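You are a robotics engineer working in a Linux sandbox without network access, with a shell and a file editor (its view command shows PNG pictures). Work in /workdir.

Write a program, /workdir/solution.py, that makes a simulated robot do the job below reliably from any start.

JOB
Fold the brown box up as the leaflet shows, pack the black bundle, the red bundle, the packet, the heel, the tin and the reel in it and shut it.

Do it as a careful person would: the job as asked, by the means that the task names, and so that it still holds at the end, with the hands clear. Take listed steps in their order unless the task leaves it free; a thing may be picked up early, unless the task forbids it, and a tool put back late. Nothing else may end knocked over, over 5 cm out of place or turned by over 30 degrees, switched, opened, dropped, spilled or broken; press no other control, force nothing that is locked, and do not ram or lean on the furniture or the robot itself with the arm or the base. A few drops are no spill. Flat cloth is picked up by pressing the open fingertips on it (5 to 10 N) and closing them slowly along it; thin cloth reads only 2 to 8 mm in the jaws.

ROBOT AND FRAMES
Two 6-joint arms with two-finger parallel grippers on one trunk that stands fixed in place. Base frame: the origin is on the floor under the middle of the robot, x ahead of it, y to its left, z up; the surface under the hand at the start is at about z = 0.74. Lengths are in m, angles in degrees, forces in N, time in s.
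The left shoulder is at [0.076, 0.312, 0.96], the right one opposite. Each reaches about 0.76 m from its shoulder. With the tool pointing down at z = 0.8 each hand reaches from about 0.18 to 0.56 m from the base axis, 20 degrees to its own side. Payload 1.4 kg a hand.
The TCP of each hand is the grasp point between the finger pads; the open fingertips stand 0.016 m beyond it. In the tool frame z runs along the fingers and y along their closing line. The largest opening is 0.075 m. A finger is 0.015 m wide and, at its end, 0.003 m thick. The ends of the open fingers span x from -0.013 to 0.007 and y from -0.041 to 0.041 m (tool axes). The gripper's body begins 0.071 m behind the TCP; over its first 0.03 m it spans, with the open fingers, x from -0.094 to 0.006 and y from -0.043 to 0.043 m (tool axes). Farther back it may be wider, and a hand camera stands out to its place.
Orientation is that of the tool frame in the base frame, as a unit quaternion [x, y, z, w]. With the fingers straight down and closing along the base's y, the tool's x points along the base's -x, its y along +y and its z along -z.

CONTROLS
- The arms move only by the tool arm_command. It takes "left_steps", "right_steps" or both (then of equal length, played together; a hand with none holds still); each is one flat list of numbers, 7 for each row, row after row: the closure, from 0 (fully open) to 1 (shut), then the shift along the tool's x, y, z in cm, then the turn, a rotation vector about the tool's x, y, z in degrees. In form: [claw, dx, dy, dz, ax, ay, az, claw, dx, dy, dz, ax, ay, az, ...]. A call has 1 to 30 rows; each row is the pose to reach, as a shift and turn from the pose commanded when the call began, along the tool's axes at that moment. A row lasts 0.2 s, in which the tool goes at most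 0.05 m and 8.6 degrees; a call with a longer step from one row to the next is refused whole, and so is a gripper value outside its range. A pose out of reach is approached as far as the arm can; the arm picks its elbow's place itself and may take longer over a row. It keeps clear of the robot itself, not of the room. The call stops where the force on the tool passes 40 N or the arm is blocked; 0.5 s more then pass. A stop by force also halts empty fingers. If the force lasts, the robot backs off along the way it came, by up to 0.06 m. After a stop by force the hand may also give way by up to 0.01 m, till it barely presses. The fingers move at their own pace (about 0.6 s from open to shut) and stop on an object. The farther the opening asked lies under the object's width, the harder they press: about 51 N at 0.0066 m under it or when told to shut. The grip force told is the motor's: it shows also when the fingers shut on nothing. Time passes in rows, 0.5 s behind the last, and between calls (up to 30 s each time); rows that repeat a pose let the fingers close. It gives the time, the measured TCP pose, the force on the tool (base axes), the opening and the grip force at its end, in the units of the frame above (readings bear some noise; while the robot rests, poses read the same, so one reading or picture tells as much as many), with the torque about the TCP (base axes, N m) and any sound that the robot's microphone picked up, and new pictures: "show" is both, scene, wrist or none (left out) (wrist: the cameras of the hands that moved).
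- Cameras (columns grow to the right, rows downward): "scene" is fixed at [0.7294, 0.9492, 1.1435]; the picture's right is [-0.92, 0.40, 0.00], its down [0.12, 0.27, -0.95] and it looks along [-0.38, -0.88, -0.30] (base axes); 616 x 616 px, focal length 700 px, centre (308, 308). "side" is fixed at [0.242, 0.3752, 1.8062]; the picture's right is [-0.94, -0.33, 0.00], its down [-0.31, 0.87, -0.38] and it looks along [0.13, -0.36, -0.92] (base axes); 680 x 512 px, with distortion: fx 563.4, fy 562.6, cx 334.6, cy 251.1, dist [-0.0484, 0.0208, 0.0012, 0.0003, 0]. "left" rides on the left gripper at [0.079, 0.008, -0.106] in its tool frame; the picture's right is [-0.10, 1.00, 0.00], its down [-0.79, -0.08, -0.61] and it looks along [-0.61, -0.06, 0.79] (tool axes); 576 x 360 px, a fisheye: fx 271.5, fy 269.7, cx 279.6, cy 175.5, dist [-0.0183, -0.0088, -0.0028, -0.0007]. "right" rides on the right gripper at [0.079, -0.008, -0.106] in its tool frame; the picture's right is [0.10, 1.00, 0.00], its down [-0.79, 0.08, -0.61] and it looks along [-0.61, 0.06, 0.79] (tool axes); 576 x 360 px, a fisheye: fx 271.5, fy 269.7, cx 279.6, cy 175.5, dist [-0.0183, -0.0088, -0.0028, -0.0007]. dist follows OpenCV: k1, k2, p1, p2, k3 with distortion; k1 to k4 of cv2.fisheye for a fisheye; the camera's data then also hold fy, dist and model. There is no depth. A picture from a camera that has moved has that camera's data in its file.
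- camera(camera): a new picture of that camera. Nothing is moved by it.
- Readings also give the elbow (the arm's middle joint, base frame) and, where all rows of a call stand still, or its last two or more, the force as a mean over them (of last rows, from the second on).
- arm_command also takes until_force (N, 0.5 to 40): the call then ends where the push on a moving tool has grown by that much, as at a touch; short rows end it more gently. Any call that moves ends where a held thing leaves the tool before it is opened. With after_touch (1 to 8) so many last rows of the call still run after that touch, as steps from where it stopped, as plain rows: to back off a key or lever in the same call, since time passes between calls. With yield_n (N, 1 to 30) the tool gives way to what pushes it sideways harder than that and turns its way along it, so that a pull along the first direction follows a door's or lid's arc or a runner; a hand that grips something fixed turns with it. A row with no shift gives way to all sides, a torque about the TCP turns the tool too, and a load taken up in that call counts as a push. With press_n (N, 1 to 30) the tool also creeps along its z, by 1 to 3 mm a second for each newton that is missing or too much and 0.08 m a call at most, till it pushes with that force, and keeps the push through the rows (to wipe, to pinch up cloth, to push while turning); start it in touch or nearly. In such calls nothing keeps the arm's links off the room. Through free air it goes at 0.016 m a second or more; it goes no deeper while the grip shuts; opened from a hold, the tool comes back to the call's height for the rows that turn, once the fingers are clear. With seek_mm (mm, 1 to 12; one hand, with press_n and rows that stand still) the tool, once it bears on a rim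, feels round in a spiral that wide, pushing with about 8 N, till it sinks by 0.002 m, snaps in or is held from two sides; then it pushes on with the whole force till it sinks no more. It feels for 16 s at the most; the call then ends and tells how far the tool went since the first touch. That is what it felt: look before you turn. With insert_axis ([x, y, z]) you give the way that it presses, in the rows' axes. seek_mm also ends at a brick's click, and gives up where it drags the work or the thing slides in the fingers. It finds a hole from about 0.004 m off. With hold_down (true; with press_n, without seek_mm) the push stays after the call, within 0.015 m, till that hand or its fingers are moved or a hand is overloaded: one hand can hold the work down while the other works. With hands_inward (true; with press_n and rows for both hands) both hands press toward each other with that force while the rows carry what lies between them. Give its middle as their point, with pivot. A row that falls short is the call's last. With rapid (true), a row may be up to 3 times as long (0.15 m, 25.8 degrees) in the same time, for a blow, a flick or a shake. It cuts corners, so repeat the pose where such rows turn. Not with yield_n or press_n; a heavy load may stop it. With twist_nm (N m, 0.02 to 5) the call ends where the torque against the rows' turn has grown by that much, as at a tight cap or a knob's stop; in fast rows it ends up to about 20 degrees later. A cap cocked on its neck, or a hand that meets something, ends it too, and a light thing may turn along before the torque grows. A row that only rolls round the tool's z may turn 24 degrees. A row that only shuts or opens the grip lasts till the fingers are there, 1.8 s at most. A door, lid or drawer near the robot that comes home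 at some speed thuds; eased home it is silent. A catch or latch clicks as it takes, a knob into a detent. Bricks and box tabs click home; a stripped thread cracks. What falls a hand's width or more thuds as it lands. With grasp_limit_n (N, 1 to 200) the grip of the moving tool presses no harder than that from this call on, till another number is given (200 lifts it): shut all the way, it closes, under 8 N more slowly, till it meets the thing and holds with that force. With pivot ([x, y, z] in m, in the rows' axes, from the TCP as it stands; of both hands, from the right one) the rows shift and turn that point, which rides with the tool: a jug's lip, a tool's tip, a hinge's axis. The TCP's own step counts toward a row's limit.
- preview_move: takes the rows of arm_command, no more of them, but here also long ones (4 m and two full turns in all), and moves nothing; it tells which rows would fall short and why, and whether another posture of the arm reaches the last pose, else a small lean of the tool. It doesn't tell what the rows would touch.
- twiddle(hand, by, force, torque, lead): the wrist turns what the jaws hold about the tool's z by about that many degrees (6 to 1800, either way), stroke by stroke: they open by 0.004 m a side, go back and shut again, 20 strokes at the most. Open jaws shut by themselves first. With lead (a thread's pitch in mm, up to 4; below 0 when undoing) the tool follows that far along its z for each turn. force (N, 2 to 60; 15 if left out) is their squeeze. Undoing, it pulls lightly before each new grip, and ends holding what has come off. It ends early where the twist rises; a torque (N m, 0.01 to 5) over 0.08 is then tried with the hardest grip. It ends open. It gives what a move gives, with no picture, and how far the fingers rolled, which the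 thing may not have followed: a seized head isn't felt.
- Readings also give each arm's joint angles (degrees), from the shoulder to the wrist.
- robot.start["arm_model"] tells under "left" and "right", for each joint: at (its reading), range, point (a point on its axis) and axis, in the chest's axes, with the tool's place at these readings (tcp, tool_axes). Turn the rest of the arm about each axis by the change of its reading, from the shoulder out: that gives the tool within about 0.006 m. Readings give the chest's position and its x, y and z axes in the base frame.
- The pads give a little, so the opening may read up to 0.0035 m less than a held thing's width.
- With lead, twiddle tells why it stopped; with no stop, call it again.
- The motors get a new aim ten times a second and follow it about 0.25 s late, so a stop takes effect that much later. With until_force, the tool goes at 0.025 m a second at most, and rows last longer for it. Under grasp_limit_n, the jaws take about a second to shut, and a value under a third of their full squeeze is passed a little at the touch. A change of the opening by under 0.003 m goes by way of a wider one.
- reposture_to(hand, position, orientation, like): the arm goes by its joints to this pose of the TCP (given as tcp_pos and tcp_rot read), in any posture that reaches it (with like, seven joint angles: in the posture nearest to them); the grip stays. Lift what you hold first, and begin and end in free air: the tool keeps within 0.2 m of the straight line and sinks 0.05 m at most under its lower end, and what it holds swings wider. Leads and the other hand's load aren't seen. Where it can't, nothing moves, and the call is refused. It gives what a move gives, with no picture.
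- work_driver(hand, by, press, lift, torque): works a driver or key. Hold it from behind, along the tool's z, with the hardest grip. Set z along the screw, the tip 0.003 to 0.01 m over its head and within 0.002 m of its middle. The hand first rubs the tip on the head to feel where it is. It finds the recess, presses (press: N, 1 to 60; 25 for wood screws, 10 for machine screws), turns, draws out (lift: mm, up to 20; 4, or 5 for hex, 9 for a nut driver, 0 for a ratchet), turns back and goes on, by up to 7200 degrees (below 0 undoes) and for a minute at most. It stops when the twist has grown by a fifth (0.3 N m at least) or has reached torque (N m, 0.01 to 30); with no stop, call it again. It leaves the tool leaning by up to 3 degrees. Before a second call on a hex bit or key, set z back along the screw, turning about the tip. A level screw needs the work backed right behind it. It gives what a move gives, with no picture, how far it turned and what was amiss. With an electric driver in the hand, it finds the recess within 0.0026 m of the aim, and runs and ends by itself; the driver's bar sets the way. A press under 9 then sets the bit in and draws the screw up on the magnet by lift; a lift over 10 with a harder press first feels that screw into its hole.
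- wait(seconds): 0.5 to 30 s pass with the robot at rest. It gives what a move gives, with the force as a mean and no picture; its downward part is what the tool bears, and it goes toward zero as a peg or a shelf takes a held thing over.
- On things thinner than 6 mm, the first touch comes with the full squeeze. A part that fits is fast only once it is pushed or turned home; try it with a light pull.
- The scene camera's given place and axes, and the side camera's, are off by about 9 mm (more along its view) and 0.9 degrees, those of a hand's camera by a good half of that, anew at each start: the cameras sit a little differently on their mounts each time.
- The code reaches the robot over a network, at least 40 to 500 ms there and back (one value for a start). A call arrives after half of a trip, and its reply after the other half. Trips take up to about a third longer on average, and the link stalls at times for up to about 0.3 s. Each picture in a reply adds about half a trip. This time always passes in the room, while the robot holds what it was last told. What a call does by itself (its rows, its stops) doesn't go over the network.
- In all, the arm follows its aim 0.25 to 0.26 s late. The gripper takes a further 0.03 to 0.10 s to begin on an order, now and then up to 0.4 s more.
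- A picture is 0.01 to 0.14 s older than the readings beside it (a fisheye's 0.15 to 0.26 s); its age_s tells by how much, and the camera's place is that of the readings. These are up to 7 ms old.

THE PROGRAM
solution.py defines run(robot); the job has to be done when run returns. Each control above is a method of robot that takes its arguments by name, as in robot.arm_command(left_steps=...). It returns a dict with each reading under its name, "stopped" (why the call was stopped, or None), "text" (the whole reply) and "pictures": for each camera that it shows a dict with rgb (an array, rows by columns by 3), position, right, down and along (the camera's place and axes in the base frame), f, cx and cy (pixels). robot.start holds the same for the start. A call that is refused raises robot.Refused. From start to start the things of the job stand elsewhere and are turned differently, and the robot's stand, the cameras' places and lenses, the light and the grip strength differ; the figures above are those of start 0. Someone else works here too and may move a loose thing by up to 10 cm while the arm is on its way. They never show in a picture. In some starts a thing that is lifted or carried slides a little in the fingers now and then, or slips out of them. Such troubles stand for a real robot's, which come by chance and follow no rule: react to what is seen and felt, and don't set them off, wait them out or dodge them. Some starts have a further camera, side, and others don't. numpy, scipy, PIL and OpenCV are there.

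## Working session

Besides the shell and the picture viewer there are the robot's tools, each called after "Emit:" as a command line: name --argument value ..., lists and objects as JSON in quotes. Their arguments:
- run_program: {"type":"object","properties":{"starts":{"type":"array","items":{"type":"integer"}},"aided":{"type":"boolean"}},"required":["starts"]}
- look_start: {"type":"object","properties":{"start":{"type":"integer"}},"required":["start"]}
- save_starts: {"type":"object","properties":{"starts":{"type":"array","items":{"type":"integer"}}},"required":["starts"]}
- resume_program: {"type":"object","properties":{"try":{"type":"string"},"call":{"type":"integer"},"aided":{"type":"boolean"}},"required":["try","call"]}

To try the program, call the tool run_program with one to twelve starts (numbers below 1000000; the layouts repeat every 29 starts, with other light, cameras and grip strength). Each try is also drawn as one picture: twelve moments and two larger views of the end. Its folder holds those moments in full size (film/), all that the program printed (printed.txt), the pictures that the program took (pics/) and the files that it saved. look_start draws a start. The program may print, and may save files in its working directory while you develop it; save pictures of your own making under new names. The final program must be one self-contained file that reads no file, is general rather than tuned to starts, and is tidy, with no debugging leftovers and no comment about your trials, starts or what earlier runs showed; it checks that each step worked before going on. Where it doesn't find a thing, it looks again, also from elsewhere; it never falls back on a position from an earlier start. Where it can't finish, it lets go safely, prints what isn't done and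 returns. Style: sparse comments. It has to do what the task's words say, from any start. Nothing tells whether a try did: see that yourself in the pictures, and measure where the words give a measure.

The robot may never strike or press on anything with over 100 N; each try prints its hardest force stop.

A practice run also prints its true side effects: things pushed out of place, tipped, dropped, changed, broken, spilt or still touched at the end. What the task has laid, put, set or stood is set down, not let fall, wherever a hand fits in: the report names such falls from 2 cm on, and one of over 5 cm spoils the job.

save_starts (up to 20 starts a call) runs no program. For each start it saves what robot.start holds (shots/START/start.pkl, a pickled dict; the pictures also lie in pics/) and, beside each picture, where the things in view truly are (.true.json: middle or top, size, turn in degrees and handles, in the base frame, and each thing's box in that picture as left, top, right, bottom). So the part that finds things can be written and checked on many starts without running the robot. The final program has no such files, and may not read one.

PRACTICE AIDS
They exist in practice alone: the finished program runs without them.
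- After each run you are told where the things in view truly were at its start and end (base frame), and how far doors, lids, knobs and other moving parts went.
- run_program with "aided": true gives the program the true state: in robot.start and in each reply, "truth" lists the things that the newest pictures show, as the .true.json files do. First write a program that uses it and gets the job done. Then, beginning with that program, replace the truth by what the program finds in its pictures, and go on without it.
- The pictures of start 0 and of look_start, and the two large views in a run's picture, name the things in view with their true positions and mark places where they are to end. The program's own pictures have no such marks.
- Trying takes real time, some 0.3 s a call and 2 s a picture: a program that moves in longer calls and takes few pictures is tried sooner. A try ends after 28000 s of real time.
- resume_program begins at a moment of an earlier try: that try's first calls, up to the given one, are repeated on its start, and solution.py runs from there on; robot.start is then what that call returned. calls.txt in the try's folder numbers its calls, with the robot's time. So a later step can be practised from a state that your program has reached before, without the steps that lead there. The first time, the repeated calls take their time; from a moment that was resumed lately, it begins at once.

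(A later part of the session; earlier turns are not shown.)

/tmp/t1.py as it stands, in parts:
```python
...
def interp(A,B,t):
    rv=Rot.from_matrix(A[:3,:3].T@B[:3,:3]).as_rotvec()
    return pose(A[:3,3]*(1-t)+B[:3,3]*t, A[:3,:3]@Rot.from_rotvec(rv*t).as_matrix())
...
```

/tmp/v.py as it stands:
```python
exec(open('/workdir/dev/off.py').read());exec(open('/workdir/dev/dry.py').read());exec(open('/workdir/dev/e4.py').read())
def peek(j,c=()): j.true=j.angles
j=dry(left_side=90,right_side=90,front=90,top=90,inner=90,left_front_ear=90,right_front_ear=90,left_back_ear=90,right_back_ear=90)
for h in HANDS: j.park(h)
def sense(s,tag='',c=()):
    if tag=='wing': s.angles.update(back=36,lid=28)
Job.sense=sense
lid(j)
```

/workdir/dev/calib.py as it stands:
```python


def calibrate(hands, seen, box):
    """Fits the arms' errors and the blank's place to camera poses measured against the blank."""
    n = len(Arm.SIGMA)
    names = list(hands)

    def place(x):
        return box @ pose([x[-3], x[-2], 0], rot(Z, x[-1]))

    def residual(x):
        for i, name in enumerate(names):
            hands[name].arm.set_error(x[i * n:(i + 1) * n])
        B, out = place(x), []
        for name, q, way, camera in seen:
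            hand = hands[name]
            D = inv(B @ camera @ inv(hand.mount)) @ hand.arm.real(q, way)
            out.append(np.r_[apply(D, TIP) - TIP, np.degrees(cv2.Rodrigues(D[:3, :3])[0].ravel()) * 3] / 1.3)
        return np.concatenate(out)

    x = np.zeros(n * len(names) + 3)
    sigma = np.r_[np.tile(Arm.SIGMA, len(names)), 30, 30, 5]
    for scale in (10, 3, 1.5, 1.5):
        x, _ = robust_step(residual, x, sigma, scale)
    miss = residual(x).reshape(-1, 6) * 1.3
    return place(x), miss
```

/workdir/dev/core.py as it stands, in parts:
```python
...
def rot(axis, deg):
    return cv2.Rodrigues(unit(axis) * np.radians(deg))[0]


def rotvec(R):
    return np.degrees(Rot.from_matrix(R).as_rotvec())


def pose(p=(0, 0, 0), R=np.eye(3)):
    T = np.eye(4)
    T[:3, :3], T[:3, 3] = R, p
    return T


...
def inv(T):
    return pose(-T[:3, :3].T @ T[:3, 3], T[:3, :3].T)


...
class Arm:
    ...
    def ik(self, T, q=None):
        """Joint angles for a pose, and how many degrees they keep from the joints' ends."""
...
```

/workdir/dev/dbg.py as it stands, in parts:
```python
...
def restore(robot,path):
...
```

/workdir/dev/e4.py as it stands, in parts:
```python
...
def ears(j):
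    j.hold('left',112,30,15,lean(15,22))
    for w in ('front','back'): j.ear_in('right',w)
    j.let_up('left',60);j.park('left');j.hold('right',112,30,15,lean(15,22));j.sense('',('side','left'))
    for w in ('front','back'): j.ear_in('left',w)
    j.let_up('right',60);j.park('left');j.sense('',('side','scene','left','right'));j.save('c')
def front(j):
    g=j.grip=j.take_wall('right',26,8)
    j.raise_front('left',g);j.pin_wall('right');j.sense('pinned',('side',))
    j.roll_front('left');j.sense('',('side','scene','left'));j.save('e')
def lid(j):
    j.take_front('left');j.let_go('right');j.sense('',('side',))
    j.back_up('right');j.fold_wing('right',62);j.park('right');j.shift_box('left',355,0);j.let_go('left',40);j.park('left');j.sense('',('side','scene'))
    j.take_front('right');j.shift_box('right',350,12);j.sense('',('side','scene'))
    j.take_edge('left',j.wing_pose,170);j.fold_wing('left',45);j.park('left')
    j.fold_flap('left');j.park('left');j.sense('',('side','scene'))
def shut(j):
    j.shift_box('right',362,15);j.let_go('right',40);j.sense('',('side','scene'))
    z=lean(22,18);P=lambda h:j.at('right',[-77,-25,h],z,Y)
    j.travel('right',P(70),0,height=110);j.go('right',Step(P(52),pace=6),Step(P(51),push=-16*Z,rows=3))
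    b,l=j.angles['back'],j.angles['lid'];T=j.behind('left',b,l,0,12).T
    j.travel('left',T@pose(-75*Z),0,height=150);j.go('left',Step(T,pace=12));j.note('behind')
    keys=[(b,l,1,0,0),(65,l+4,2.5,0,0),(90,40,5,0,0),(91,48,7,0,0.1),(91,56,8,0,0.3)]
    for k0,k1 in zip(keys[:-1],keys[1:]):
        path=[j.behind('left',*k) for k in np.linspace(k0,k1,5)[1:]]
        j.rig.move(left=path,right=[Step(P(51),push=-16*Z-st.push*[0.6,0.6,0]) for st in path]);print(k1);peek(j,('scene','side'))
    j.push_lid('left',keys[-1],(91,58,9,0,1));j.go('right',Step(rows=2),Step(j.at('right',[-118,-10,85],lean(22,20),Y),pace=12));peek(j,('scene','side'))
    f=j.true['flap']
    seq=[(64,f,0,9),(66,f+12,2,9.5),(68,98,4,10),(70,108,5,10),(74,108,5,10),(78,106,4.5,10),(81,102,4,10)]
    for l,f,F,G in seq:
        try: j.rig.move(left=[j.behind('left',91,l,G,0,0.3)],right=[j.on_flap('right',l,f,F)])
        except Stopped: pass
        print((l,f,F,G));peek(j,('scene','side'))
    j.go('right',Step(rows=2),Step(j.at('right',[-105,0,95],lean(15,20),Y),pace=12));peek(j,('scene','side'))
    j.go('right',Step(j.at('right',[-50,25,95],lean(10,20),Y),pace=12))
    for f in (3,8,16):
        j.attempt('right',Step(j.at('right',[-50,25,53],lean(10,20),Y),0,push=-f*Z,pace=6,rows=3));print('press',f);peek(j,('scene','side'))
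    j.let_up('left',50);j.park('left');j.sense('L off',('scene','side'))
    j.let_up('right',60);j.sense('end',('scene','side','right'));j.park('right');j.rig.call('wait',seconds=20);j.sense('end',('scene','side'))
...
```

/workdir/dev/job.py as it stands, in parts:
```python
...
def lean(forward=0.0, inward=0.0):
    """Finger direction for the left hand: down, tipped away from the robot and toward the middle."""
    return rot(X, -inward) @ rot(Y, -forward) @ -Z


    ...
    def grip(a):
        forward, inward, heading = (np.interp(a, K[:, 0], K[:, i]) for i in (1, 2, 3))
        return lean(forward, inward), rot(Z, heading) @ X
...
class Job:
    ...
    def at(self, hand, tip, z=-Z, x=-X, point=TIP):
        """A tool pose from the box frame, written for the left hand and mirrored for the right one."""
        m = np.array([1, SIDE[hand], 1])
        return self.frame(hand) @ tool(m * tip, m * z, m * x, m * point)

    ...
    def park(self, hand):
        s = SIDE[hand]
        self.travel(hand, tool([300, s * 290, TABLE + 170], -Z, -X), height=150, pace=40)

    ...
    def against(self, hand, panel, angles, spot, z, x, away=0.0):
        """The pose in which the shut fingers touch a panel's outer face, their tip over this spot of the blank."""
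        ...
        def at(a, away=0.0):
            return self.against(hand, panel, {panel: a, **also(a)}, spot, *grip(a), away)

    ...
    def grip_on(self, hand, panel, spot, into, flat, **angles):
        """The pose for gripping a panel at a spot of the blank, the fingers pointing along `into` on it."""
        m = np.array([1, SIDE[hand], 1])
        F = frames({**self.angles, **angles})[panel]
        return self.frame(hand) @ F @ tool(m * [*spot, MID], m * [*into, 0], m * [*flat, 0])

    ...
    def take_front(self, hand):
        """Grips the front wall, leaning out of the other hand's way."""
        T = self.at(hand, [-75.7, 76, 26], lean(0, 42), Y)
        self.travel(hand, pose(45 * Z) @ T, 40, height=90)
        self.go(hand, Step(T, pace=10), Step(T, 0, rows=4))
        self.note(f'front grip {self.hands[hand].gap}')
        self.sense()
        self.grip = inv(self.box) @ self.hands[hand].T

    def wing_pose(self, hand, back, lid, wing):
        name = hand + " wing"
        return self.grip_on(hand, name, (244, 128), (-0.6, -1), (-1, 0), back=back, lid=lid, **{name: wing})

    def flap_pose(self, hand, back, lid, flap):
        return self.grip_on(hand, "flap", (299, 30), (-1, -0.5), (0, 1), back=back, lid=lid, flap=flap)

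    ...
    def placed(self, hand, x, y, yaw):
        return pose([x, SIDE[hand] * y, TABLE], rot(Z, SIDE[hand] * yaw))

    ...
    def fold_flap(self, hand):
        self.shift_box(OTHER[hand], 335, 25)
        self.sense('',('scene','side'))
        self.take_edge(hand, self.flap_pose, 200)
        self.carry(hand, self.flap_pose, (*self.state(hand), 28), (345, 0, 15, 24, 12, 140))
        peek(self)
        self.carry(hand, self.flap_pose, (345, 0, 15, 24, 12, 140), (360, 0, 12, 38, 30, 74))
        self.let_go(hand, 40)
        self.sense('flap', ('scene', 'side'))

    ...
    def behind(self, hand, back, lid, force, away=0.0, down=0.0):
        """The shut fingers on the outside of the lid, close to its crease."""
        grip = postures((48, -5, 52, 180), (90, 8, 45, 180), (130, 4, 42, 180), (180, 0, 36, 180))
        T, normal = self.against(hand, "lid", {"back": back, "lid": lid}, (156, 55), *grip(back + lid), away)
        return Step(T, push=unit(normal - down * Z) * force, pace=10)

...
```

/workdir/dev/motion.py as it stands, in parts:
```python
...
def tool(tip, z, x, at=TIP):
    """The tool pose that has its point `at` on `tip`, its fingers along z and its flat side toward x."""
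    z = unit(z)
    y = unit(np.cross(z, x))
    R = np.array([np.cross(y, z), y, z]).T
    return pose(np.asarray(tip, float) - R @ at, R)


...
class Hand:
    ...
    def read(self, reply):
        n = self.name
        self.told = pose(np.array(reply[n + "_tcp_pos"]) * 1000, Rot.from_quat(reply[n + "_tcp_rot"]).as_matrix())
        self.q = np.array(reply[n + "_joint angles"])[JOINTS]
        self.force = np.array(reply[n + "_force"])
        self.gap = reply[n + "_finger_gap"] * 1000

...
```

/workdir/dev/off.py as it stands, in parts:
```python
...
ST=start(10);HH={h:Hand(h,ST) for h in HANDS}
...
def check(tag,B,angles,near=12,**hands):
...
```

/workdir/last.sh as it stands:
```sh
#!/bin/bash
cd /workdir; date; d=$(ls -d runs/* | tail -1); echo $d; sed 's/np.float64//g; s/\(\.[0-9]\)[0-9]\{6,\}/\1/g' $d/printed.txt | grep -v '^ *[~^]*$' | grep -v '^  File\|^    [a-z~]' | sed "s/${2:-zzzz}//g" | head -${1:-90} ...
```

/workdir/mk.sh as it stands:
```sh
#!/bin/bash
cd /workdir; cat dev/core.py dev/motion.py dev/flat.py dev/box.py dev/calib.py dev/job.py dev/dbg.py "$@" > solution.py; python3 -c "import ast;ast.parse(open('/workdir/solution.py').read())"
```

```bash
cd /workdir && cat > /tmp/w.py <<'E'
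exec(open('/workdir/dev/off.py').read())
class _R: start=ST
j=Job(_R())
A=dict({k:90 for k in ('left side','right side','front','top','inner','left front ear','right front ear','left back ear','right back ear')})
for k in ((360,0,0,45,62,50),(370,5,-9,45,54,85),(385,10,-18,45,45,120),(392,15,-24,45,48,143),(392,15,-24,45,42,143),(396,17,-27,45,50,155),(400,20,-30,45,52,166),(400,20,-30,45,48,166)):
    j.box=B=j.placed('right',*k[:3])
    check(str(k),B,dict(A,back=k[3],lid=k[4],**{'right wing':k[5]}),left=(j.at('left',[-75.7,76,26],lean(0,42),Y),9),right=(j.wing_pose('right',*k[3:]),2))
for k in ((335,0,25,36,28,28),(340,0,20,30,20,84),(345,0,15,24,12,140),(345,0,10,24,12,140),(345,0,5,24,8,140),(355,0,10,24,12,140),(355,0,10,20,8,140)):
    j.box=B=j.placed('left',*k[:3])
    check(str(k),B,dict(A,back=k[3],lid=k[4],flap=k[5],**{'right wing':87,'left wing':87}),right=(j.at('right',[-75.7,76,26],lean(0,42),Y),9),left=(j.flap_pose('left',*k[3:]),2))
E
python3 /tmp/w.py
```

```text
(360, 0, 0, 45, 62, 50) | L room 30 tip-front -0 tip-top -0 tip-inner -0 finger-front -0 finger-top -0 finger-inner -0 finger-Lside 1 finger-Lfear 3 | R room 18 tip-Rwing -0 finger-Rwing 5 | apart 184
(370, 5, -9, 45, 54, 85) | L room 28 tip-front -0 tip-top -0 tip-inner -0 tip-Lfear 3 finger-front -0 finger-top -0 finger-inner -0 finger-Lside 1 finger-Lfear 3 | R room 33 tip-Rwing -1 finger-Rwing 5 | apart 132
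(385, 10, -18, 45, 45, 120) | L room 29 tip-front -0 tip-top -0 tip-inner -0 tip-Lfear 3 finger-front -0 finger-top -0 finger-inner -0 finger-Lside 1 finger-Lfear 3 | R room 46 tip-Rwing -1 finger-Rwing 5 | apart 35
(392, 15, -24, 45, 48, 143) | L room 30 tip-front -0 tip-top -0 tip-inner -0 tip-Lfear 3 finger-front -0 finger-top -0 finger-inner -0 finger-Lside 1 finger-Lfear 3 | R room 32 tip-Rwing -1 finger-Rwing 5 | apart 15
(392, 15, -24, 45, 42, 143) | L room 30 tip-front -0 tip-top -0 tip-inner -0 tip-Lfear 3 finger-front -0 finger-top -0 finger-inner -0 finger-Lside 1 finger-Lfear 3 | R room 35 tip-Rwing -1 finger-Rwing 5 | apart 13
(396, 17, -27, 45, 50, 155) | L room 31 tip-front -0 tip-top -0 tip-inner -0 tip-Lfear 3 finger-front -0 finger-top -0 finger-inner -0 finger-Lside 1 finger-Lfear 3 | R room 28 tip-Rwing -1 finger-lid 7 finger-flap 5 finger-Rwing 5 body-lid 8 body-flap -1 | apart 29
(400, 20, -30, 45, 52, 166) | L room 33 tip-front -0 tip-top -0 tip-inner -0 tip-Lfear 3 finger-front -0 finger-top -0 finger-inner -0 finger-Lside 1 finger-Lfear 3 | R room 23 tip-lid -0 tip-flap 1 tip-Rwing -1 finger-lid -1 finger-flap -1 finger-Rwing 5 body-lid 7 body-flap -1 | apart 43
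(400, 20, -30, 45, 48, 166) | L room 33 tip-front -0 tip-top -0 tip-inner -0 tip-Lfear 3 finger-front -0 finger-top -0 finger-inner -0 finger-Lside 1 finger-Lfear 3 | R room 10 tip-lid -0 tip-flap 1 tip-Rwing -1 finger-lid -1 finger-flap -1 finger-Rwing 5 body-lid 7 body-flap -1 | apart 60
(335, 0, 25, 36, 28, 28) | R room 26 tip-front -0 tip-top -0 tip-inner -0 tip-Rfear 3 finger-front -0 finger-top -0 finger-inner -0 finger-Rside 1 finger-Rfear 3 | L room 35 tip-flap -1 finger-flap 0 | apart 186
(340, 0, 20, 30, 20, 84) | R room 34 tip-front -0 tip-top -0 tip-inner -0 tip-Rfear 3 finger-front -0 finger-top -0 finger-inner -0 finger-Rside 1 finger-Rfear 3 | L room 62 tip-flap -1 finger-flap 0 | apart 124
(345, 0, 15, 24, 12, 140) | R room 40 tip-front -0 tip-top -0 tip-inner -0 tip-Rfear 3 finger-front -0 finger-top -0 finger-inner -0 finger-Rside 1 finger-Rfear 3 | L room 4 q[ 36.  55. 123. -84. 114. -87.] tip-flap -1 finger-flap 0 | apart 112
(345, 0, 10, 24, 12, 140) | R room 35 tip-front -0 tip-top -0 tip-inner -0 tip-Rfear 3 finger-front -0 finger-top -0 finger-inner -0 finger-Rside 1 finger-Rfear 3 | L room 5 q[ 36.  56. 121. -83. 109. -87.] tip-flap -1 finger-flap 0 | apart 112
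(345, 0, 5, 24, 8, 140) | R room 31 tip-front -0 tip-top -0 tip-inner -0 tip-Rfear 3 finger-front -0 finger-top -0 finger-inner -0 finger-Rside 1 finger-Rfear 3 | L room 12 tip-flap -1 finger-flap 0 | apart 116
(355, 0, 10, 24, 12, 140) | R room 38 tip-front -0 tip-top -0 tip-inner -0 tip-Rfear 3 finger-front -0 finger-top -0 finger-inner -0 finger-Rside 1 finger-Rfear 3 | L room 7 q[ 35.  56. 119. -81. 108. -87.] tip-flap -1 finger-flap 0 | apart 112
(355, 0, 10, 20, 8, 140) | R room 38 tip-front -0 tip-top -0 tip-inner -0 tip-Rfear 3 finger-front -0 finger-top -0 finger-inner -0 finger-Rside 1 finger-Rfear 3 | L room 19 tip-flap -1 finger-flap 0 | apart 120
```

```bash
cd /workdir && sed -i 's/(345, 0, 15, 24, 12, 140)/(355, 0, 10, 20, 10, 140)/g; s/\[-75.7, 76, 26\], lean(0, 42)/[-75.7, 80, 26], lean(0, 44)/' dev/job.py && python3 /tmp/v.py && ./mk.sh dev/e4.py
```

```text
   travel<park ['left'] lroom=8
   take_front<lid ['left'] lcam-table=38
   back_up<lid ['left'] lcam-table=30
   back_up<lid ['right', 'left'] lcam-table=33
   back_up<lid ['right', 'left'] lcam-table=39
   carry<fold_wing<lid ['right', 'left'] lcam-PLATE=25 lcam-table=38 apart=20
   carry<fold_wing<lid ['right', 'left'] lcam-PLATE=32 lcam-table=38 apart=21
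   shift_box<lid ['left'] lcam-table=38
   let_go<lid ['left'] lcam-table=38
   let_go<lid ['left'] lcam-table=38
   take_front<lid ['right'] rcam-table=38
   shift_box<lid ['right'] rcam-table=37
   carry<fold_wing<lid ['left', 'right'] rcam-PLATE=25 rcam-table=38 apart=20
   carry<fold_wing<lid ['left', 'right'] rcam-PLATE=32 rcam-table=38 apart=21
   shift_box<fold_flap<lid ['right'] rcam-table=37
   carry<fold_flap<lid ['left', 'right'] rcam-table=38
   carry<fold_flap<lid ['left', 'right'] rcam-table=38
```

Emit:
resume_program --try "030_start10" --call 59 --aided true

```text
start 10: the program crashed; ended at 388 s after 154 calls; force stops 1, the hardest at 40 N; side effects: fb box front is still touched; fb box inner is still touched; picture: runs/065_start10/film.png
truly, at the start (base frame, m): brown box middle [0.392, 0.04, 0.741], turned -90.0 degrees; black bundle middle [0.257, 0.29, 0.75], turned 21.0 degrees; brown box inside top [0.393, 0.04, 0.743], turned -90.0 degrees; red bundle middle [0.434, -0.251, 0.75], turned -116.0 degrees; packet middle [0.478, 0.25, 0.751], turned 163.0 degrees; heel middle [0.68, -0.226, 0.751], turned 73.0 degrees; tin middle [0.585, -0.205, 0.75], turned -2.0 degrees; reel middle [0.565, 0.24, 0.755], turned 147.0 degrees; yellow duster middle [0.373, -0.577, 0.74]; pink sock middle [0.64, -0.682, 0.743]; brown box left front ear middle [0.287, 0.172, 0.741], turned to -0.0 degrees (shut 90.0, open 0.0); brown box left side middle [0.392, 0.171, 0.741], turned to 0.0 degrees (shut 90.0, open 0.0)
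truly, at the end (base frame, m): brown box middle [0.335, 0.003, 0.745], turned -65.0 degrees; black bundle middle [0.257, 0.29, 0.75], turned 21.0 degrees; brown box inside top [0.337, 0.004, 0.747], turned -65.0 degrees; red bundle middle [0.434, -0.251, 0.75], turned -116.0 degrees; packet middle [0.478, 0.25, 0.751], turned 163.0 degrees; heel middle [0.68, -0.226, 0.751], turned 73.0 degrees; tin middle [0.585, -0.205, 0.75], turned -2.0 degrees; reel middle [0.565, 0.24, 0.755], turned 147.0 degrees; brown box right side middle [0.38, -0.094, 0.768], turned to 89.6 degrees (shut 90.0, open 0.0); brown box wall top middle [0.266, -0.03, 0.793], turned to 80.1 degrees (shut 90.0, open 0.0); brown box inner wall middle [0.269, -0.028, 0.769], turned to 100.3 degrees (shut 90.0, open 0.0); brown box front wall middle [0.263, -0.031, 0.768], turned to 89.6 degrees (shut 90.0, open 0.0); brown box right back ear middle [0.436, -0.037, 0.77], turned to 92.2 degrees (shut 90.0, open 0.0); brown box left lid wing middle [0.428, 0.159, 0.851], turned to 89.2 degrees (shut 90.0, open 0.0); brown box back wall middle [0.424, 0.045, 0.762], turned to 35.7 degrees (shut 90.0, open 0.0); brown box left side middle [0.289, 0.099, 0.772], turned to 88.8 degrees (shut 90.0, open 0.0)
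truly, parts that move: brown box left front ear turns from 90 (shut) to 0 (open) degrees: -0 at the start, -1 to 142.5 on the way, 89.6 at the end; brown box left side turns from 90 (shut) to 0 (open) degrees: 0 at the start, 0 to 91.7 on the way, 88.8 at the end; brown box front wall turns from 90 (shut) to 0 (open) degrees: 0 at the start, 0 to 90.6 on the way, 89.6 at the end; brown box back wall turns from 90 (shut) to 0 (open) degrees: 0 at the start, 0 to 35.7 on the way, 35.7 at the end; brown box wall top turns from 90 (shut) to 0 (open) degrees: -0 at the start, -0 to 96.4 on the way, 80.1 at the end; brown box left back ear turns from 90 (shut) to 0 (open) degrees: -1 at the start, -1 to 169.5 on the way, 88.6 at the end; brown box right side turns from 90 (shut) to 0 (open) degrees: 72.2 at the start, 61.1 to 89.8 on the way, 89.6 at the end; brown box inner wall turns from 90 (shut) to 0 (open) degrees: -0 at the start, -0 to 108.3 on the way, 100.3 at the end
00.0 fwall=89.6 lflap=-1.1 lid=12.4 Rbear=92.2
#202 (400, 20, -30, 45, 52, 166) [0.402, 0.016, 0.745] -117.0 2 Llwing=158.2 Rside=89.6 walltop=80.2 lflap=-18.9 innerwall=100.2 fwall=89.6 lid=33.0 Lbear=88.6
#203  back~61 [0.402, 0.016, 0.745] -117.0 2 Llwing=158.2 Rside=89.6 walltop=80.2 lflap=-18.9 innerwall=100.2 fwall=89.6 lid=33.0 Lbear=88.6
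      left off [ 1.9  8.6 14.4] [ 2.9  1.3 -1.4] F [0.6 7.6 2. ] push [0. 0. 0.]
      right off [ 4.2 -7.2  0.7] [-1.1 -1.7  1.6] F [-2.  -9.9 12.1] push [ 0.  0. -4.]
#204 (360, 0, -5, 40, 32, 90) [0.362, -0.002, 0.742] -96.0 1 Llwing=89.7 Rside=89.6 walltop=80.1 innerwall=100.3 fwall=89.6 lflap=-6.7 lid=21.6 Lbear=88.6
#209 wing back~39 [0.36, -0.001, 0.743] -95.0 1 Rside=89.6 walltop=80.1 innerwall=100.3 fwall=89.6 Llwing=89.2 Rbear=92.2 lid=15.2 lflap=-6.7
#213  [0.335, 0.003, 0.745] -65.0 2 Rside=89.6 walltop=80.1 innerwall=100.3 fwall=89.6 Rbear=92.2 Llwing=89.2 bwall=35.7 Lside=88.8
Traceback (most recent call last):
  File "solution.py", line 1150, in run
    ears(j);front(j);lid(j);j.save('h');shut(j)
                     ~~~^^^
  File "solution.py", line 1124, in lid
    j.fold_flap('left');j.park('left');j.sense('',('side','scene'))
    ~~~~~~~~~~~^^^^^^^^
  File "solution.py", line 978, in fold_flap
    self.take_edge(hand, self.flap_pose, 200)
    ~~~~~~~~~~~~~~^^^^^^^^^^^^^^^^^^^^^^^^^^^
  File "solution.py", line 914, in take_edge
    self.travel(hand, pose(-40 * flat[:3, 2]) @ T, 70, height=height)
    ~~~~~~~~~~~^^^^^^^^^^^^^^^^^^^^^^^^^^^^^^^^^^^^^^^^^^^^^^^^^^^^^^
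  File "solution.py", line 623, in travel
    self.go(hand, Step(up, pace=20), Step(over, gap, pace=40, swing=True), Step(T, pace=pace))
    ~~~~~~~^^^^^^^^^^^^^^^^^^^^^^^^^^^^^^^^^^^^^^^^^^^^^^^^^^^^^^^^^^^^^^^^^^^^^^^^^^^^^^^^^^^
  File "solution.py", line 599, in go
    self.rig.move(squeeze, **{hand: list(steps)})
    ~~~~~~~~~~~~~^^^^^^^^^^^^^^^^^^^^^^^^^^^^^^^^
  File "solution.py", line 373, in move
    tracks[n] += self.hands[n].rows(plan[i])
                 ~~~~~~~~~~~~~~~~~~^^^^^^^^^
  File "solution.py", line 330, in rows
    raise Failed(f"the {self.name} arm cannot reach {B[:3, 3].round()} {q.round()} {room}")
<run_path>.Failed: the left arm cannot reach [533. 152. 949.] [ 13.  62.  17.  91.  63. -49.] -99.0
```

```bash
cd /workdir && ./last.sh 300 ' \(Lfear\|Rfear\|Rbear\|Lbear\|Rside\|Lside\|innerwall\|walltop\|fwall\)=[0-9.]*' | sed -n '/saved e/,$p'
```

```text
== saved e at call 157
#159 front grip 8.9 [0.361, -0.002, 0.741] -93.0 0
#159  [0.361, -0.002, 0.741] -93.0 0
#163  [0.363, -0.005, 0.742] -94.0 0
   OFF 164 left 13 mm 9.2 deg [ 24.   23.4 140.2  -4.9  43.8 -95.1] [ 0.3 -0.7  6.6]
   OFF 165 left 13 mm 8.0 deg [ 23.8  23.5 140.1  -4.6  43.4 -96.6] [1.3 0.5 5.8]
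   OFF 166 left 13 mm 7.9 deg [ 23.8  23.5 140.1  -4.6  43.3 -96.8] [1.  0.2 5. ]
#169 before edge back~-1 lid~-1 [0.358, -0.037, 0.782] -123.0 29 Rlwing=1.4
#170 edge grip 2.1 [0.357, -0.037, 0.782] -123.0 29 Rlwing=28.0 lflap=1.1 lid=-1.9
#172  back~90 [0.371, -0.033, 0.748] -114.0 4 Rlwing=25.5 lflap=1.1 lid=0.5
      left off [19.  -2.   0.1] [ 0.1 -6.3 -2.4] F [ 0.8  1.6 11.1] push [  2.5  -0.9 -13.2]
      right off [ 3.2 -5.6  6.3] [-1.3 -2.6  0.4] F [ 4.6 -3.   1.2] push [-4.9  1.8 -1.7]
#175 (400, 20, -30, 45, 52, 166) [0.403, -0.027, 0.742] -64.0 0 Rlwing=160.6 lflap=-11.0 lid=32.3
#176  back~61 [0.403, -0.027, 0.742] -64.0 0 Rlwing=160.6 lflap=-11.0 lid=32.3
      left off [7.5 1.3 0.7] [ 1.1 -2.2 -1.7] F [-0.4  6.1 10. ] push [ 0.  0. -4.]
      right off [-3.  -2.2  7.4] [-2.8  1.1  1.8] F [-0.6 -5.   1.7] push [0. 0. 0.]
#177 (360, 0, -5, 40, 32, 90) [0.365, -0.002, 0.742] -86.0 0 Rlwing=90.4 lflap=-1.1 lid=25.5
#182 wing back~35 [0.363, -0.001, 0.742] -86.0 0 Rlwing=87.8 lid=14.7
#190  back~34 lid~14 back~35 lid~14 [0.366, 0.0, 0.741] -90.0 0 Rlwing=87.8
#192 front grip 8.6 [0.364, -0.001, 0.742] -91.0 0 bwall=33.7
#192  [0.364, -0.001, 0.742] -91.0 0 bwall=33.7
#195  [0.35, 0.003, 0.744] -77.0 1 bwall=33.7
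#198 before edge back~38 lid~11 [0.35, 0.002, 0.744] -77.0 1 lflap=-1.1
#199 edge grip 2.0 [0.35, 0.002, 0.744] -77.0 1 Llwing=27.4 lflap=-1.1 lid=12.4
#202 (400, 20, -30, 45, 52, 166) [0.402, 0.016, 0.745] -117.0 2 Llwing=158.2 lflap=-18.9 lid=33.0
#203  back~61 [0.402, 0.016, 0.745] -117.0 2 Llwing=158.2 lflap=-18.9 lid=33.0
      left off [ 1.9  8.6 14.4] [ 2.9  1.3 -1.4] F [0.6 7.6 2. ] push [0. 0. 0.]
      right off [ 4.2 -7.2  0.7] [-1.1 -1.7  1.6] F [-2.  -9.9 12.1] push [ 0.  0. -4.]
#204 (360, 0, -5, 40, 32, 90) [0.362, -0.002, 0.742] -96.0 1 Llwing=89.7 lflap=-6.7 lid=21.6
#209 wing back~39 [0.36, -0.001, 0.743] -95.0 1 Llwing=89.2 lid=15.2 lflap=-6.7
#213  [0.335, 0.003, 0.745] -65.0 2 Llwing=89.2 bwall=35.7
Traceback (most recent call last):
<run_path>.Failed: the left arm cannot reach [533. 152. 949.] [ 13.  62.  17.  91.  63. -49.] -99.0
```

```bash
cd /workdir
cat > /tmp/w.py <<'E'
exec(open('/workdir/dev/off.py').read())
class _R: start=ST
j=Job(_R());arm=HH['left'].arm
for spot,into in (((299,30),(-1,-.5)),((301,40),(-1,-.65))):
 for x,y,yaw in ((335,0,25),(315,0,25),(315,0,40),(300,0,40),(315,30,25),(315,0,55),(330,0,55)):
    j.box=pose([x,y,740],rot(Z,yaw));s=''
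    for b,l in ((25,10),(33,12),(36,16),(38,24),(40,32)):
        P=lambda a:j.grip_on('left','flap',spot,into,(0,1),back=b,lid=l,flap=a)
        T,F=P(28),P(0);r=[arm.ik(M)[1] for M in (T,pose(-35*F[:3,2])@T)]
        s+=f' | {b+l}: {r[0]:3.0f} {r[1]:3.0f}'
    print(spot,(x,y,yaw),s)
E
python3 /tmp/w.py
```

```text
(299, 30) (335, 0, 25)  | 35: -99 -99 | 45: -99 -99 | 52:  15   2 | 62:  32  24 | 72:  44  37
(299, 30) (315, 0, 25)  | 35: -99 -99 | 45:   7 -99 | 52:  21  12 | 62:  35  27 | 72:  45  39
(299, 30) (315, 0, 40)  | 35:  19  10 | 45:  30  23 | 52:  36  29 | 62:  43  37 | 72:  49  42
(299, 30) (300, 0, 40)  | 35:  23  14 | 45:  33  25 | 52:  38  31 | 62:  44  38 | 72:  49  43
(299, 30) (315, 30, 25)  | 35: -99 -99 | 45:   7 -99 | 52:  20  11 | 62:  34  27 | 72:  46  39
(299, 30) (315, 0, 55)  | 35:  40  32 | 45:  44  37 | 52:  47  40 | 62:  48  42 | 72:  49  42
(299, 30) (330, 0, 55)  | 35:  38  30 | 45:  43  36 | 52:  46  39 | 62:  48  42 | 72:  49  42
(301, 40) (335, 0, 25)  | 35: -99 -99 | 45:  13 -99 | 52:  27  18 | 62:  41  33 | 72:  52  45
(301, 40) (315, 0, 25)  | 35: -99 -99 | 45:  20   9 | 52:  31  22 | 62:  43  36 | 72:  53  47
(301, 40) (315, 0, 40)  | 35:  30  21 | 45:  40  32 | 52:  45  38 | 62:  52  45 | 72:  57  50
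(301, 40) (300, 0, 40)  | 35:  32  24 | 45:  41  34 | 52:  47  39 | 62:  53  46 | 72:  57  50
(301, 40) (315, 30, 25)  | 35: -99 -99 | 45:  17   6 | 52:  29  20 | 62:  42  34 | 72:  53  46
(301, 40) (315, 0, 55)  | 35:  48  41 | 45:  53  45 | 52:  55  48 | 62:  56  50 | 72:  55  50
(301, 40) (330, 0, 55)  | 35:  48  40 | 45:  52  45 | 52:  54  47 | 62:  56  50 | 72:  57  50
```

```bash
cd /workdir && sed -i 's/self.shift_box(OTHER\[hand\], 335, 25)/self.shift_box(OTHER[hand], 320, 40)/; s/(299, 30), (-1, -0.5)/(301, 36), (-1, -0.6)/; s/(355, 0, 10, 20, 10, 140)/(345, 0, 15, 20, 8, 140)/g; s/(360, 0, 12, 38, 30, 74)/(350, 0, 15, 34, 16, 74)/' dev/job.py && sed -i 's/back=36,lid=28/back=35,lid=14/' /tmp/v.py && echo "j.angles.update(back=25,lid=12,flap=71);print('shut');shut(j)" >> /tmp/v.py && python3 /tmp/v.py | tail -28 && ./mk.sh dev/e4.py
```

```text
   carry<fold_flap<lid ['left', 'right'] rroom=5 rcam-table=38
   carry<fold_flap<lid ['left', 'right'] rcam-table=38
shut
   shift_box<shut ['right'] rcam-table=38
   let_go<shut ['right'] rcam-table=38
   let_go<shut ['right'] rcam-table=38
   shut ['right'] rbody-PLATE=30
   shut ['left'] lbody-table=1
   shut ['left', 'right'] lbody-table=36 rbody-PLATE=30
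(65, 16, 2.5, 0, 0)
   shut ['left', 'right'] rbody-PLATE=30 apart=37
(90, 40, 5, 0, 0)
   shut ['left', 'right'] rbody-PLATE=30 apart=33
(91, 48, 7, 0, 0.1)
   shut ['left', 'right'] rbody-PLATE=30 apart=32
(91, 56, 8, 0, 0.3)
   push_lid<shut ['left'] apart=31
   shut ['right'] rbody-PLATE=30 apart=31
(64, 71, 0, 9)
(66, 83, 2, 9.5)
(68, 98, 4, 10)
(70, 108, 5, 10)
(74, 108, 5, 10)
(78, 106, 4.5, 10)
(81, 102, 4, 10)
press 3
press 8
press 16
```

```bash
cd /workdir && python3 - <<'E'
s=open('dev/job.py').read()
s=s.replace("320, 40)","315, 36)")
s=s.replace('''        T, normal = self.against(hand, "lid", {"back": back, "lid": lid}, (156, 55), *grip(back + lid), away)''','''        spot = np.interp(back + lid, [40, 100], [215, 156]), np.interp(back + lid, [40, 100], [80, 55])
        T, normal = self.against(hand, "lid", {"back": back, "lid": lid}, spot, *grip(back + lid), away)''')
open('dev/job.py','w').write(s)
s=open('dev/e4.py').read()
s=s.replace("keys=[(b,l,1,0,0),(65,l+4,2.5,0,0),(90,40,5,0,0),(91,48,7,0,0.1)","keys=[(b,l,1,0,0),(65,l+6,2.5,0,0),(90,l+14,5,0,0),(91,46,8,0,0.1)").replace("(91,56,8,0,0.3)","(91,56,9,0,0.3)")
open('dev/e4.py','w').write(s)
E
python3 /tmp/v.py | tail -31 | head -20 && ./mk.sh dev/e4.py
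```

```text
   shift_box<lid ['right'] rcam-table=37
   carry<fold_wing<lid ['left', 'right'] rcam-PLATE=25 rcam-table=38 apart=20
   carry<fold_wing<lid ['left', 'right'] rcam-PLATE=32 rcam-table=38 apart=21
   shift_box<fold_flap<lid ['right'] rroom=7 rcam-table=38
   carry<fold_flap<lid ['left', 'right'] rcam-table=38
   carry<fold_flap<lid ['left', 'right'] rcam-table=38
shut
   shift_box<shut ['right'] rcam-table=38
   let_go<shut ['right'] rcam-table=38
   let_go<shut ['right'] rcam-table=38
   shut ['right'] rbody-PLATE=30
   shut ['left', 'right'] rbody-PLATE=30
(65, 18, 2.5, 0, 0)
   shut ['left', 'right'] rbody-PLATE=30 apart=40
(90, 26, 5, 0, 0)
   shut ['left', 'right'] rbody-PLATE=30 apart=34
(91, 46, 8, 0, 0.1)
   shut ['left', 'right'] rbody-PLATE=30 apart=32
(91, 56, 9, 0, 0.3)
   push_lid<shut ['left'] apart=31
```

Emit:
resume_program --try "030_start10" --call 59 --aided true

```text
start 10: the program crashed; ended at 422 s after 176 calls; force stops 0; side effects: fb box front is still touched; picture: runs/066_start10/film.png
truly, at the start (base frame, m): brown box middle [0.392, 0.04, 0.741], turned -90.0 degrees; black bundle middle [0.257, 0.29, 0.75], turned 21.0 degrees; brown box inside top [0.393, 0.04, 0.743], turned -90.0 degrees; red bundle middle [0.434, -0.251, 0.75], turned -116.0 degrees; packet middle [0.478, 0.25, 0.751], turned 163.0 degrees; heel middle [0.68, -0.226, 0.751], turned 73.0 degrees; tin middle [0.585, -0.205, 0.75], turned -2.0 degrees; reel middle [0.565, 0.24, 0.755], turned 147.0 degrees; yellow duster middle [0.373, -0.577, 0.74]; pink sock middle [0.64, -0.682, 0.743]; brown box left front ear middle [0.287, 0.172, 0.741], turned to -0.0 degrees (shut 90.0, open 0.0); brown box left side middle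 [0.392, 0.171, 0.741], turned to 0.0 degrees (shut 90.0, open 0.0)
truly, at the end (base frame, m): brown box middle [0.357, -0.003, 0.741], turned -75.0 degrees; black bundle middle [0.257, 0.29, 0.75], turned 21.0 degrees; brown box inside top [0.359, -0.003, 0.743], turned -75.0 degrees; red bundle middle [0.434, -0.251, 0.75], turned -116.0 degrees; packet middle [0.478, 0.25, 0.751], turned 163.0 degrees; heel middle [0.68, -0.226, 0.751], turned 73.0 degrees; tin middle [0.585, -0.205, 0.75], turned -2.0 degrees; reel middle [0.565, 0.24, 0.755], turned 147.0 degrees; brown box wall top middle [0.284, -0.024, 0.791], turned to 79.4 degrees (shut 90.0, open 0.0); brown box front wall middle [0.28, -0.025, 0.766], turned to 89.5 degrees (shut 90.0, open 0.0); brown box inner wall middle [0.287, -0.023, 0.768], turned to 99.6 degrees (shut 90.0, open 0.0); brown box left front ear middle [0.263, 0.051, 0.767], turned to 89.6 degrees (shut 90.0, open 0.0); brown box left side middle [0.328, 0.1, 0.766], turned to 88.8 degrees (shut 90.0, open 0.0); brown box right side middle [0.385, -0.106, 0.766], turned to 90.6 degrees (shut 90.0, open 0.0); brown box left back ear middle [0.409, 0.093, 0.767], turned to 89.1 degrees (shut 90.0, open 0.0); brown box right back ear middle [0.45, -0.059, 0.766], turned to 91.8 degrees (shut 90.0, open 0.0)
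truly, parts that move: brown box left front ear turns from 90 (shut) to 0 (open) degrees: -0 at the start, -1 to 142.6 on the way, 89.6 at the end; brown box left side turns from 90 (shut) to 0 (open) degrees: 0 at the start, 0 to 91.7 on the way, 88.8 at the end; brown box front wall turns from 90 (shut) to 0 (open) degrees: 0 at the start, 0 to 90.6 on the way, 89.5 at the end; brown box back wall turns from 90 (shut) to 0 (open) degrees: 0 at the start, -0.2 to 37.3 on the way, 25.7 at the end; brown box wall top turns from 90 (shut) to 0 (open) degrees: -0 at the start, -0 to 96.2 on the way, 79.4 at the end; brown box left back ear turns from 90 (shut) to 0 (open) degrees: -1 at the start, -1 to 168.3 on the way, 89.1 at the end; brown box right side turns from 90 (shut) to 0 (open) degrees: 72.2 at the start, 61 to 90.8 on the way, 90.6 at the end; brown box inner wall turns from 90 (shut) to 0 (open) degrees: -0 at the start, -0 to 104.5 on the way, 99.6 at the end
id=29.1 Llwing=89.4 Rbear=91.8
#218 (345, 0, 15, 20, 8, 140) [0.349, -0.006, 0.741] -76.0 0 lflap=136.9 lid=21.0 Llwing=89.4 Rside=90.6 walltop=79.8 innerwall=100.6 fwall=89.7 bwall=8.7
#219  [0.349, -0.006, 0.741] -76.0 0 lflap=136.9 lid=21.0 Llwing=89.4 Rside=90.6 walltop=79.8 innerwall=100.6 fwall=89.7 bwall=8.7
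      left off [-1.8 -1.3 -5.4] [-0.7  1.6 -0.2] F [-2.   0.7  1.1] push [0. 0. 0.]
      right off [ 4.4 -2.7  2.3] [-0.3 -0.8 -0.5] F [ 1.2 -0.9  4.4] push [ 0.  0. -4.]
#220 (350, 0, 15, 34, 16, 74) [0.35, -0.005, 0.742] -76.0 0 lflap=73.9 Rside=90.6 walltop=79.8 innerwall=100.6 fwall=90.1 lid=21.1 Llwing=89.4 Rbear=91.8
#224 flap back~28 [0.35, -0.005, 0.742] -76.0 0 Rside=90.6 walltop=79.8 innerwall=100.6 fwall=90.0 lflap=71.1 Llwing=89.4 lid=21.1 Rbear=91.8
#227  [0.35, -0.005, 0.742] -76.0 0 Rside=90.6 walltop=79.8 innerwall=100.6 fwall=90.0 Rbear=91.8 Lfear=89.6 bwall=27.8 Lside=88.8
== saved h at call 227
#233  [0.357, -0.003, 0.741] -75.0 0 Rside=90.6 walltop=79.4 innerwall=99.6 fwall=89.5 Rbear=91.8 Lfear=89.6 bwall=25.7 Rlwing=84.6
   STOP 235 ['right'] ["right hand out of reach, approached as far as the arm can: row 6 (row 6: the arm would meet the robot's body; short by 0.023 m and 4.0 degrees)"] | []
Traceback (most recent call last):
  File "solution.py", line 1151, in run
    ears(j);front(j);lid(j);j.save('h');shut(j)
                                        ~~~~^^^
  File "solution.py", line 1129, in shut
    j.travel('right',P(70),0,height=110);j.go('right',Step(P(52),pace=6),Step(P(51),push=-16*Z,rows=3))
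                                         ~~~~^^^^^^^^^^^^^^^^^^^^^^^^^^^^^^^^^^^^^^^^^^^^^^^^^^^^^^^^^^
  File "solution.py", line 599, in go
    self.rig.move(squeeze, **{hand: list(steps)})
    ~~~~~~~~~~~~~^^^^^^^^^^^^^^^^^^^^^^^^^^^^^^^^
  File "solution.py", line 385, in move
    self.send(rows[i:i + 30], squeeze)
    ~~~~~~~~~^^^^^^^^^^^^^^^^^^^^^^^^^
  File "solution.py", line 1089, in _send1
    try: _send0(self,rows,*a)
         ~~~~~~^^^^^^^^^^^^^^
  File "solution.py", line 409, in send
    raise Stopped(str(reply["stopped"] or short))
<run_path>.Stopped: ["right hand out of reach, approached as far as the arm can: row 6 (row 6: the arm would meet the robot's body; short by 0.023 m and 4.0 degrees)"]
```

```bash
cd /workdir && ./last.sh 300 ' \(Lfear\|Rfear\|Rbear\|Lbear\|Rside\|Lside\|innerwall\|walltop\|fwall\)=[0-9.]*' | sed -n '/saved e/,$p'
```

```text
== saved e at call 158
#160 front grip 8.9 [0.359, -0.003, 0.741] -92.0 0
#160  [0.359, -0.003, 0.741] -92.0 0
#164  [0.359, -0.004, 0.742] -93.0 0
   OFF 165 left 10 mm 10.0 deg [ 24.4  22.5 141.5  -5.   42.9 -94.4] [-0.5 -1.1  7.2]
   OFF 166 left 10 mm 9.0 deg [ 24.2  22.7 141.4  -4.7  42.4 -95.8] [0.8 0.9 5. ]
   OFF 167 left 10 mm 8.8 deg [ 24.2  22.7 141.4  -4.7  42.4 -96. ] [0.4 0.6 5. ]
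#170 before edge back~-0 lid~-1 [0.356, -0.036, 0.784] -122.0 29 Rlwing=1.3
#171 edge grip 2.1 [0.354, -0.037, 0.785] -122.0 29 Rlwing=27.9 lflap=1.1 lid=-1.6
#173  back~93 [0.36, -0.031, 0.745] -113.0 3 Rlwing=26.1 lflap=1.1
      left off [ 4.6 -2.3 -0. ] [-1.3 -2.7 -2.3] F [0.4 1.4 9. ] push [  2.5  -0.9 -13.2]
      right off [-1.1 -5.  -0.1] [-1.4 -0.3  0.2] F [ 3.6 -3.7  1.5] push [-4.9  1.8 -1.7]
#175 (400, 20, -30, 45, 52, 166) [0.397, -0.026, 0.742] -64.0 0 Rlwing=160.2 lflap=-11.2 lid=40.7
#176  back~53 [0.397, -0.026, 0.742] -64.0 0 Rlwing=160.2 lflap=-11.2 lid=40.7
      left off [1.1 2.5 0.2] [ 1.1 -1.1 -2.1] F [-1.6  6.6  7.7] push [ 0.  0. -4.]
      right off [-1.8 -0.1  2.3] [-2.2  1.9  2.1] F [ 0.  -5.6  0.8] push [0. 0. 0.]
#177 (360, 0, -5, 40, 32, 90) [0.359, -0.002, 0.742] -86.0 0 Rlwing=89.6 lflap=-1.1 lid=29.5
#182 wing back~36 lid~22 [0.358, -0.001, 0.741] -87.0 0 Rlwing=84.7 lflap=-1.1
#190  back~34 lid~21 back~35 lid~20 [0.358, -0.003, 0.741] -91.0 0 Rlwing=84.7
#192 front grip 8.4 [0.357, -0.004, 0.742] -92.0 0 bwall=34.1
#192  [0.357, -0.004, 0.742] -92.0 0 bwall=34.1
#195  [0.348, 0.004, 0.744] -77.0 1 bwall=34.1
#198 before edge back~40 lid~16 [0.348, 0.004, 0.744] -77.0 1 lflap=-1.1
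#199 edge grip 1.9 [0.347, 0.004, 0.744] -77.0 2 Llwing=27.5 lflap=-1.1 lid=17.2
#202 (400, 20, -30, 45, 52, 166) [0.401, 0.021, 0.747] -116.0 2 Llwing=157.9 lflap=-12.8 lid=36.0
#203  back~59 [0.401, 0.021, 0.747] -116.0 2 Llwing=157.9 lflap=-12.8 lid=36.0
      left off [ 1.8 11.2 12.7] [ 3.5  1.9 -1.2] F [1.7 7.8 0. ] push [0. 0. 0.]
      right off [ 3.5 -5.6  1.4] [-1.2 -2.   2.1] F [ -2.7 -10.1  12.2] push [ 0.  0. -4.]
#204 (360, 0, -5, 40, 32, 90) [0.359, -0.001, 0.743] -96.0 1 Llwing=89.8 lflap=-1.3 lid=25.9
#209 wing back~39 [0.358, -0.001, 0.742] -95.0 0 Llwing=89.4 lflap=-1.3 lid=21.8
#213  [0.311, 0.003, 0.746] -53.0 2 Llwing=89.4 bwall=37.2
#216 before edge back~44 [0.31, 0.003, 0.746] -53.0 2 lflap=-1.3 Llwing=89.4 lid=21.7
#217 edge grip 1.9 [0.31, 0.002, 0.745] -53.0 1 lflap=26.1 lid=29.1 Llwing=89.4
#218 (345, 0, 15, 20, 8, 140) [0.349, -0.006, 0.741] -76.0 0 lflap=136.9 lid=21.0 Llwing=89.4 bwall=8.7
#219  [0.349, -0.006, 0.741] -76.0 0 lflap=136.9 lid=21.0 Llwing=89.4 bwall=8.7
      left off [-1.8 -1.3 -5.4] [-0.7  1.6 -0.2] F [-2.   0.7  1.1] push [0. 0. 0.]
      right off [ 4.4 -2.7  2.3] [-0.3 -0.8 -0.5] F [ 1.2 -0.9  4.4] push [ 0.  0. -4.]
#220 (350, 0, 15, 34, 16, 74) [0.35, -0.005, 0.742] -76.0 0 lflap=73.9 lid=21.1 Llwing=89.4
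#224 flap back~28 [0.35, -0.005, 0.742] -76.0 0 lflap=71.1 Llwing=89.4 lid=21.1
#227  [0.35, -0.005, 0.742] -76.0 0 bwall=27.8
== saved h at call 227
#233  [0.357, -0.003, 0.741] -75.0 0 bwall=25.7 Rlwing=84.6
   STOP 235 ['right'] ["right hand out of reach, approached as far as the arm can: row 6 (row 6: the arm would meet the robot's body; short by 0.023 m and 4.0 degrees)"] | []
Traceback (most recent call last):
<run_path>.Stopped: ["right hand out of reach, approached as far as the arm can: row 6 (row 6: the arm would meet the robot's body; short by 0.023 m and 4.0 degrees)"]
```

```bash
cd /workdir && sed -i "s/j.shift_box('right',362,15)/j.shift_box('right',400,20)/; s/z=lean(22,18)/z=lean(19,18)/" dev/e4.py && cat >> dev/e4.py <<'E'
def probe(j):
    import re
    H=j.hands['left'];out=[]
    for fw,inw,hd in [(f,i,h) for f in (0,20,40) for i in (0,25,45) for h in (90,180)]:
        for y,z in ((30,775),(30,830),(200,790)):
            A,B=(tool([x,y,z],lean(fw,inw),rot(Z,hd)@X) for x in (400,150))
            rows=[]
            for M in (pose(Z*60)@A,A,B):
                D=inv(H.sent)@M;rows+=[1,*D[:3,3]/10,*rotvec(D[:3,:3])]
            r=j.rig.robot.preview_move(left_steps=[float(v) for v in rows]);out.append(((fw,inw,hd,y,z),r['text']))
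    pickle.dump(out,open('probe.pkl','wb'))
def run(robot):
    j=restore(robot,'030*/b');j.rig.reply=robot.start;j.sense('',('side','scene','left','right'))
    ears(j);front(j);lid(j);j.save('h')
    try: shut(j)
    finally:
        j.park('right');j.park('left');probe(j)
E
python3 /tmp/v.py | tail -25 | head -18 && ./mk.sh dev/e4.py
```

```text
   carry<fold_flap<lid ['left', 'right'] rcam-table=38
   carry<fold_flap<lid ['left', 'right'] rcam-table=38
shut
   shift_box<shut ['right'] rcam-table=37
   let_go<shut ['right'] rcam-table=37
   let_go<shut ['right'] rcam-table=37
(65, 18, 2.5, 0, 0)
   shut ['left', 'right'] apart=34
(90, 26, 5, 0, 0)
   shut ['left', 'right'] apart=29
(91, 46, 8, 0, 0.1)
   shut ['left', 'right'] apart=28
(91, 56, 9, 0, 0.3)
   push_lid<shut ['left'] apart=27
   shut ['right'] apart=27
(64, 71, 0, 9)
(66, 83, 2, 9.5)
(68, 98, 4, 10)
```

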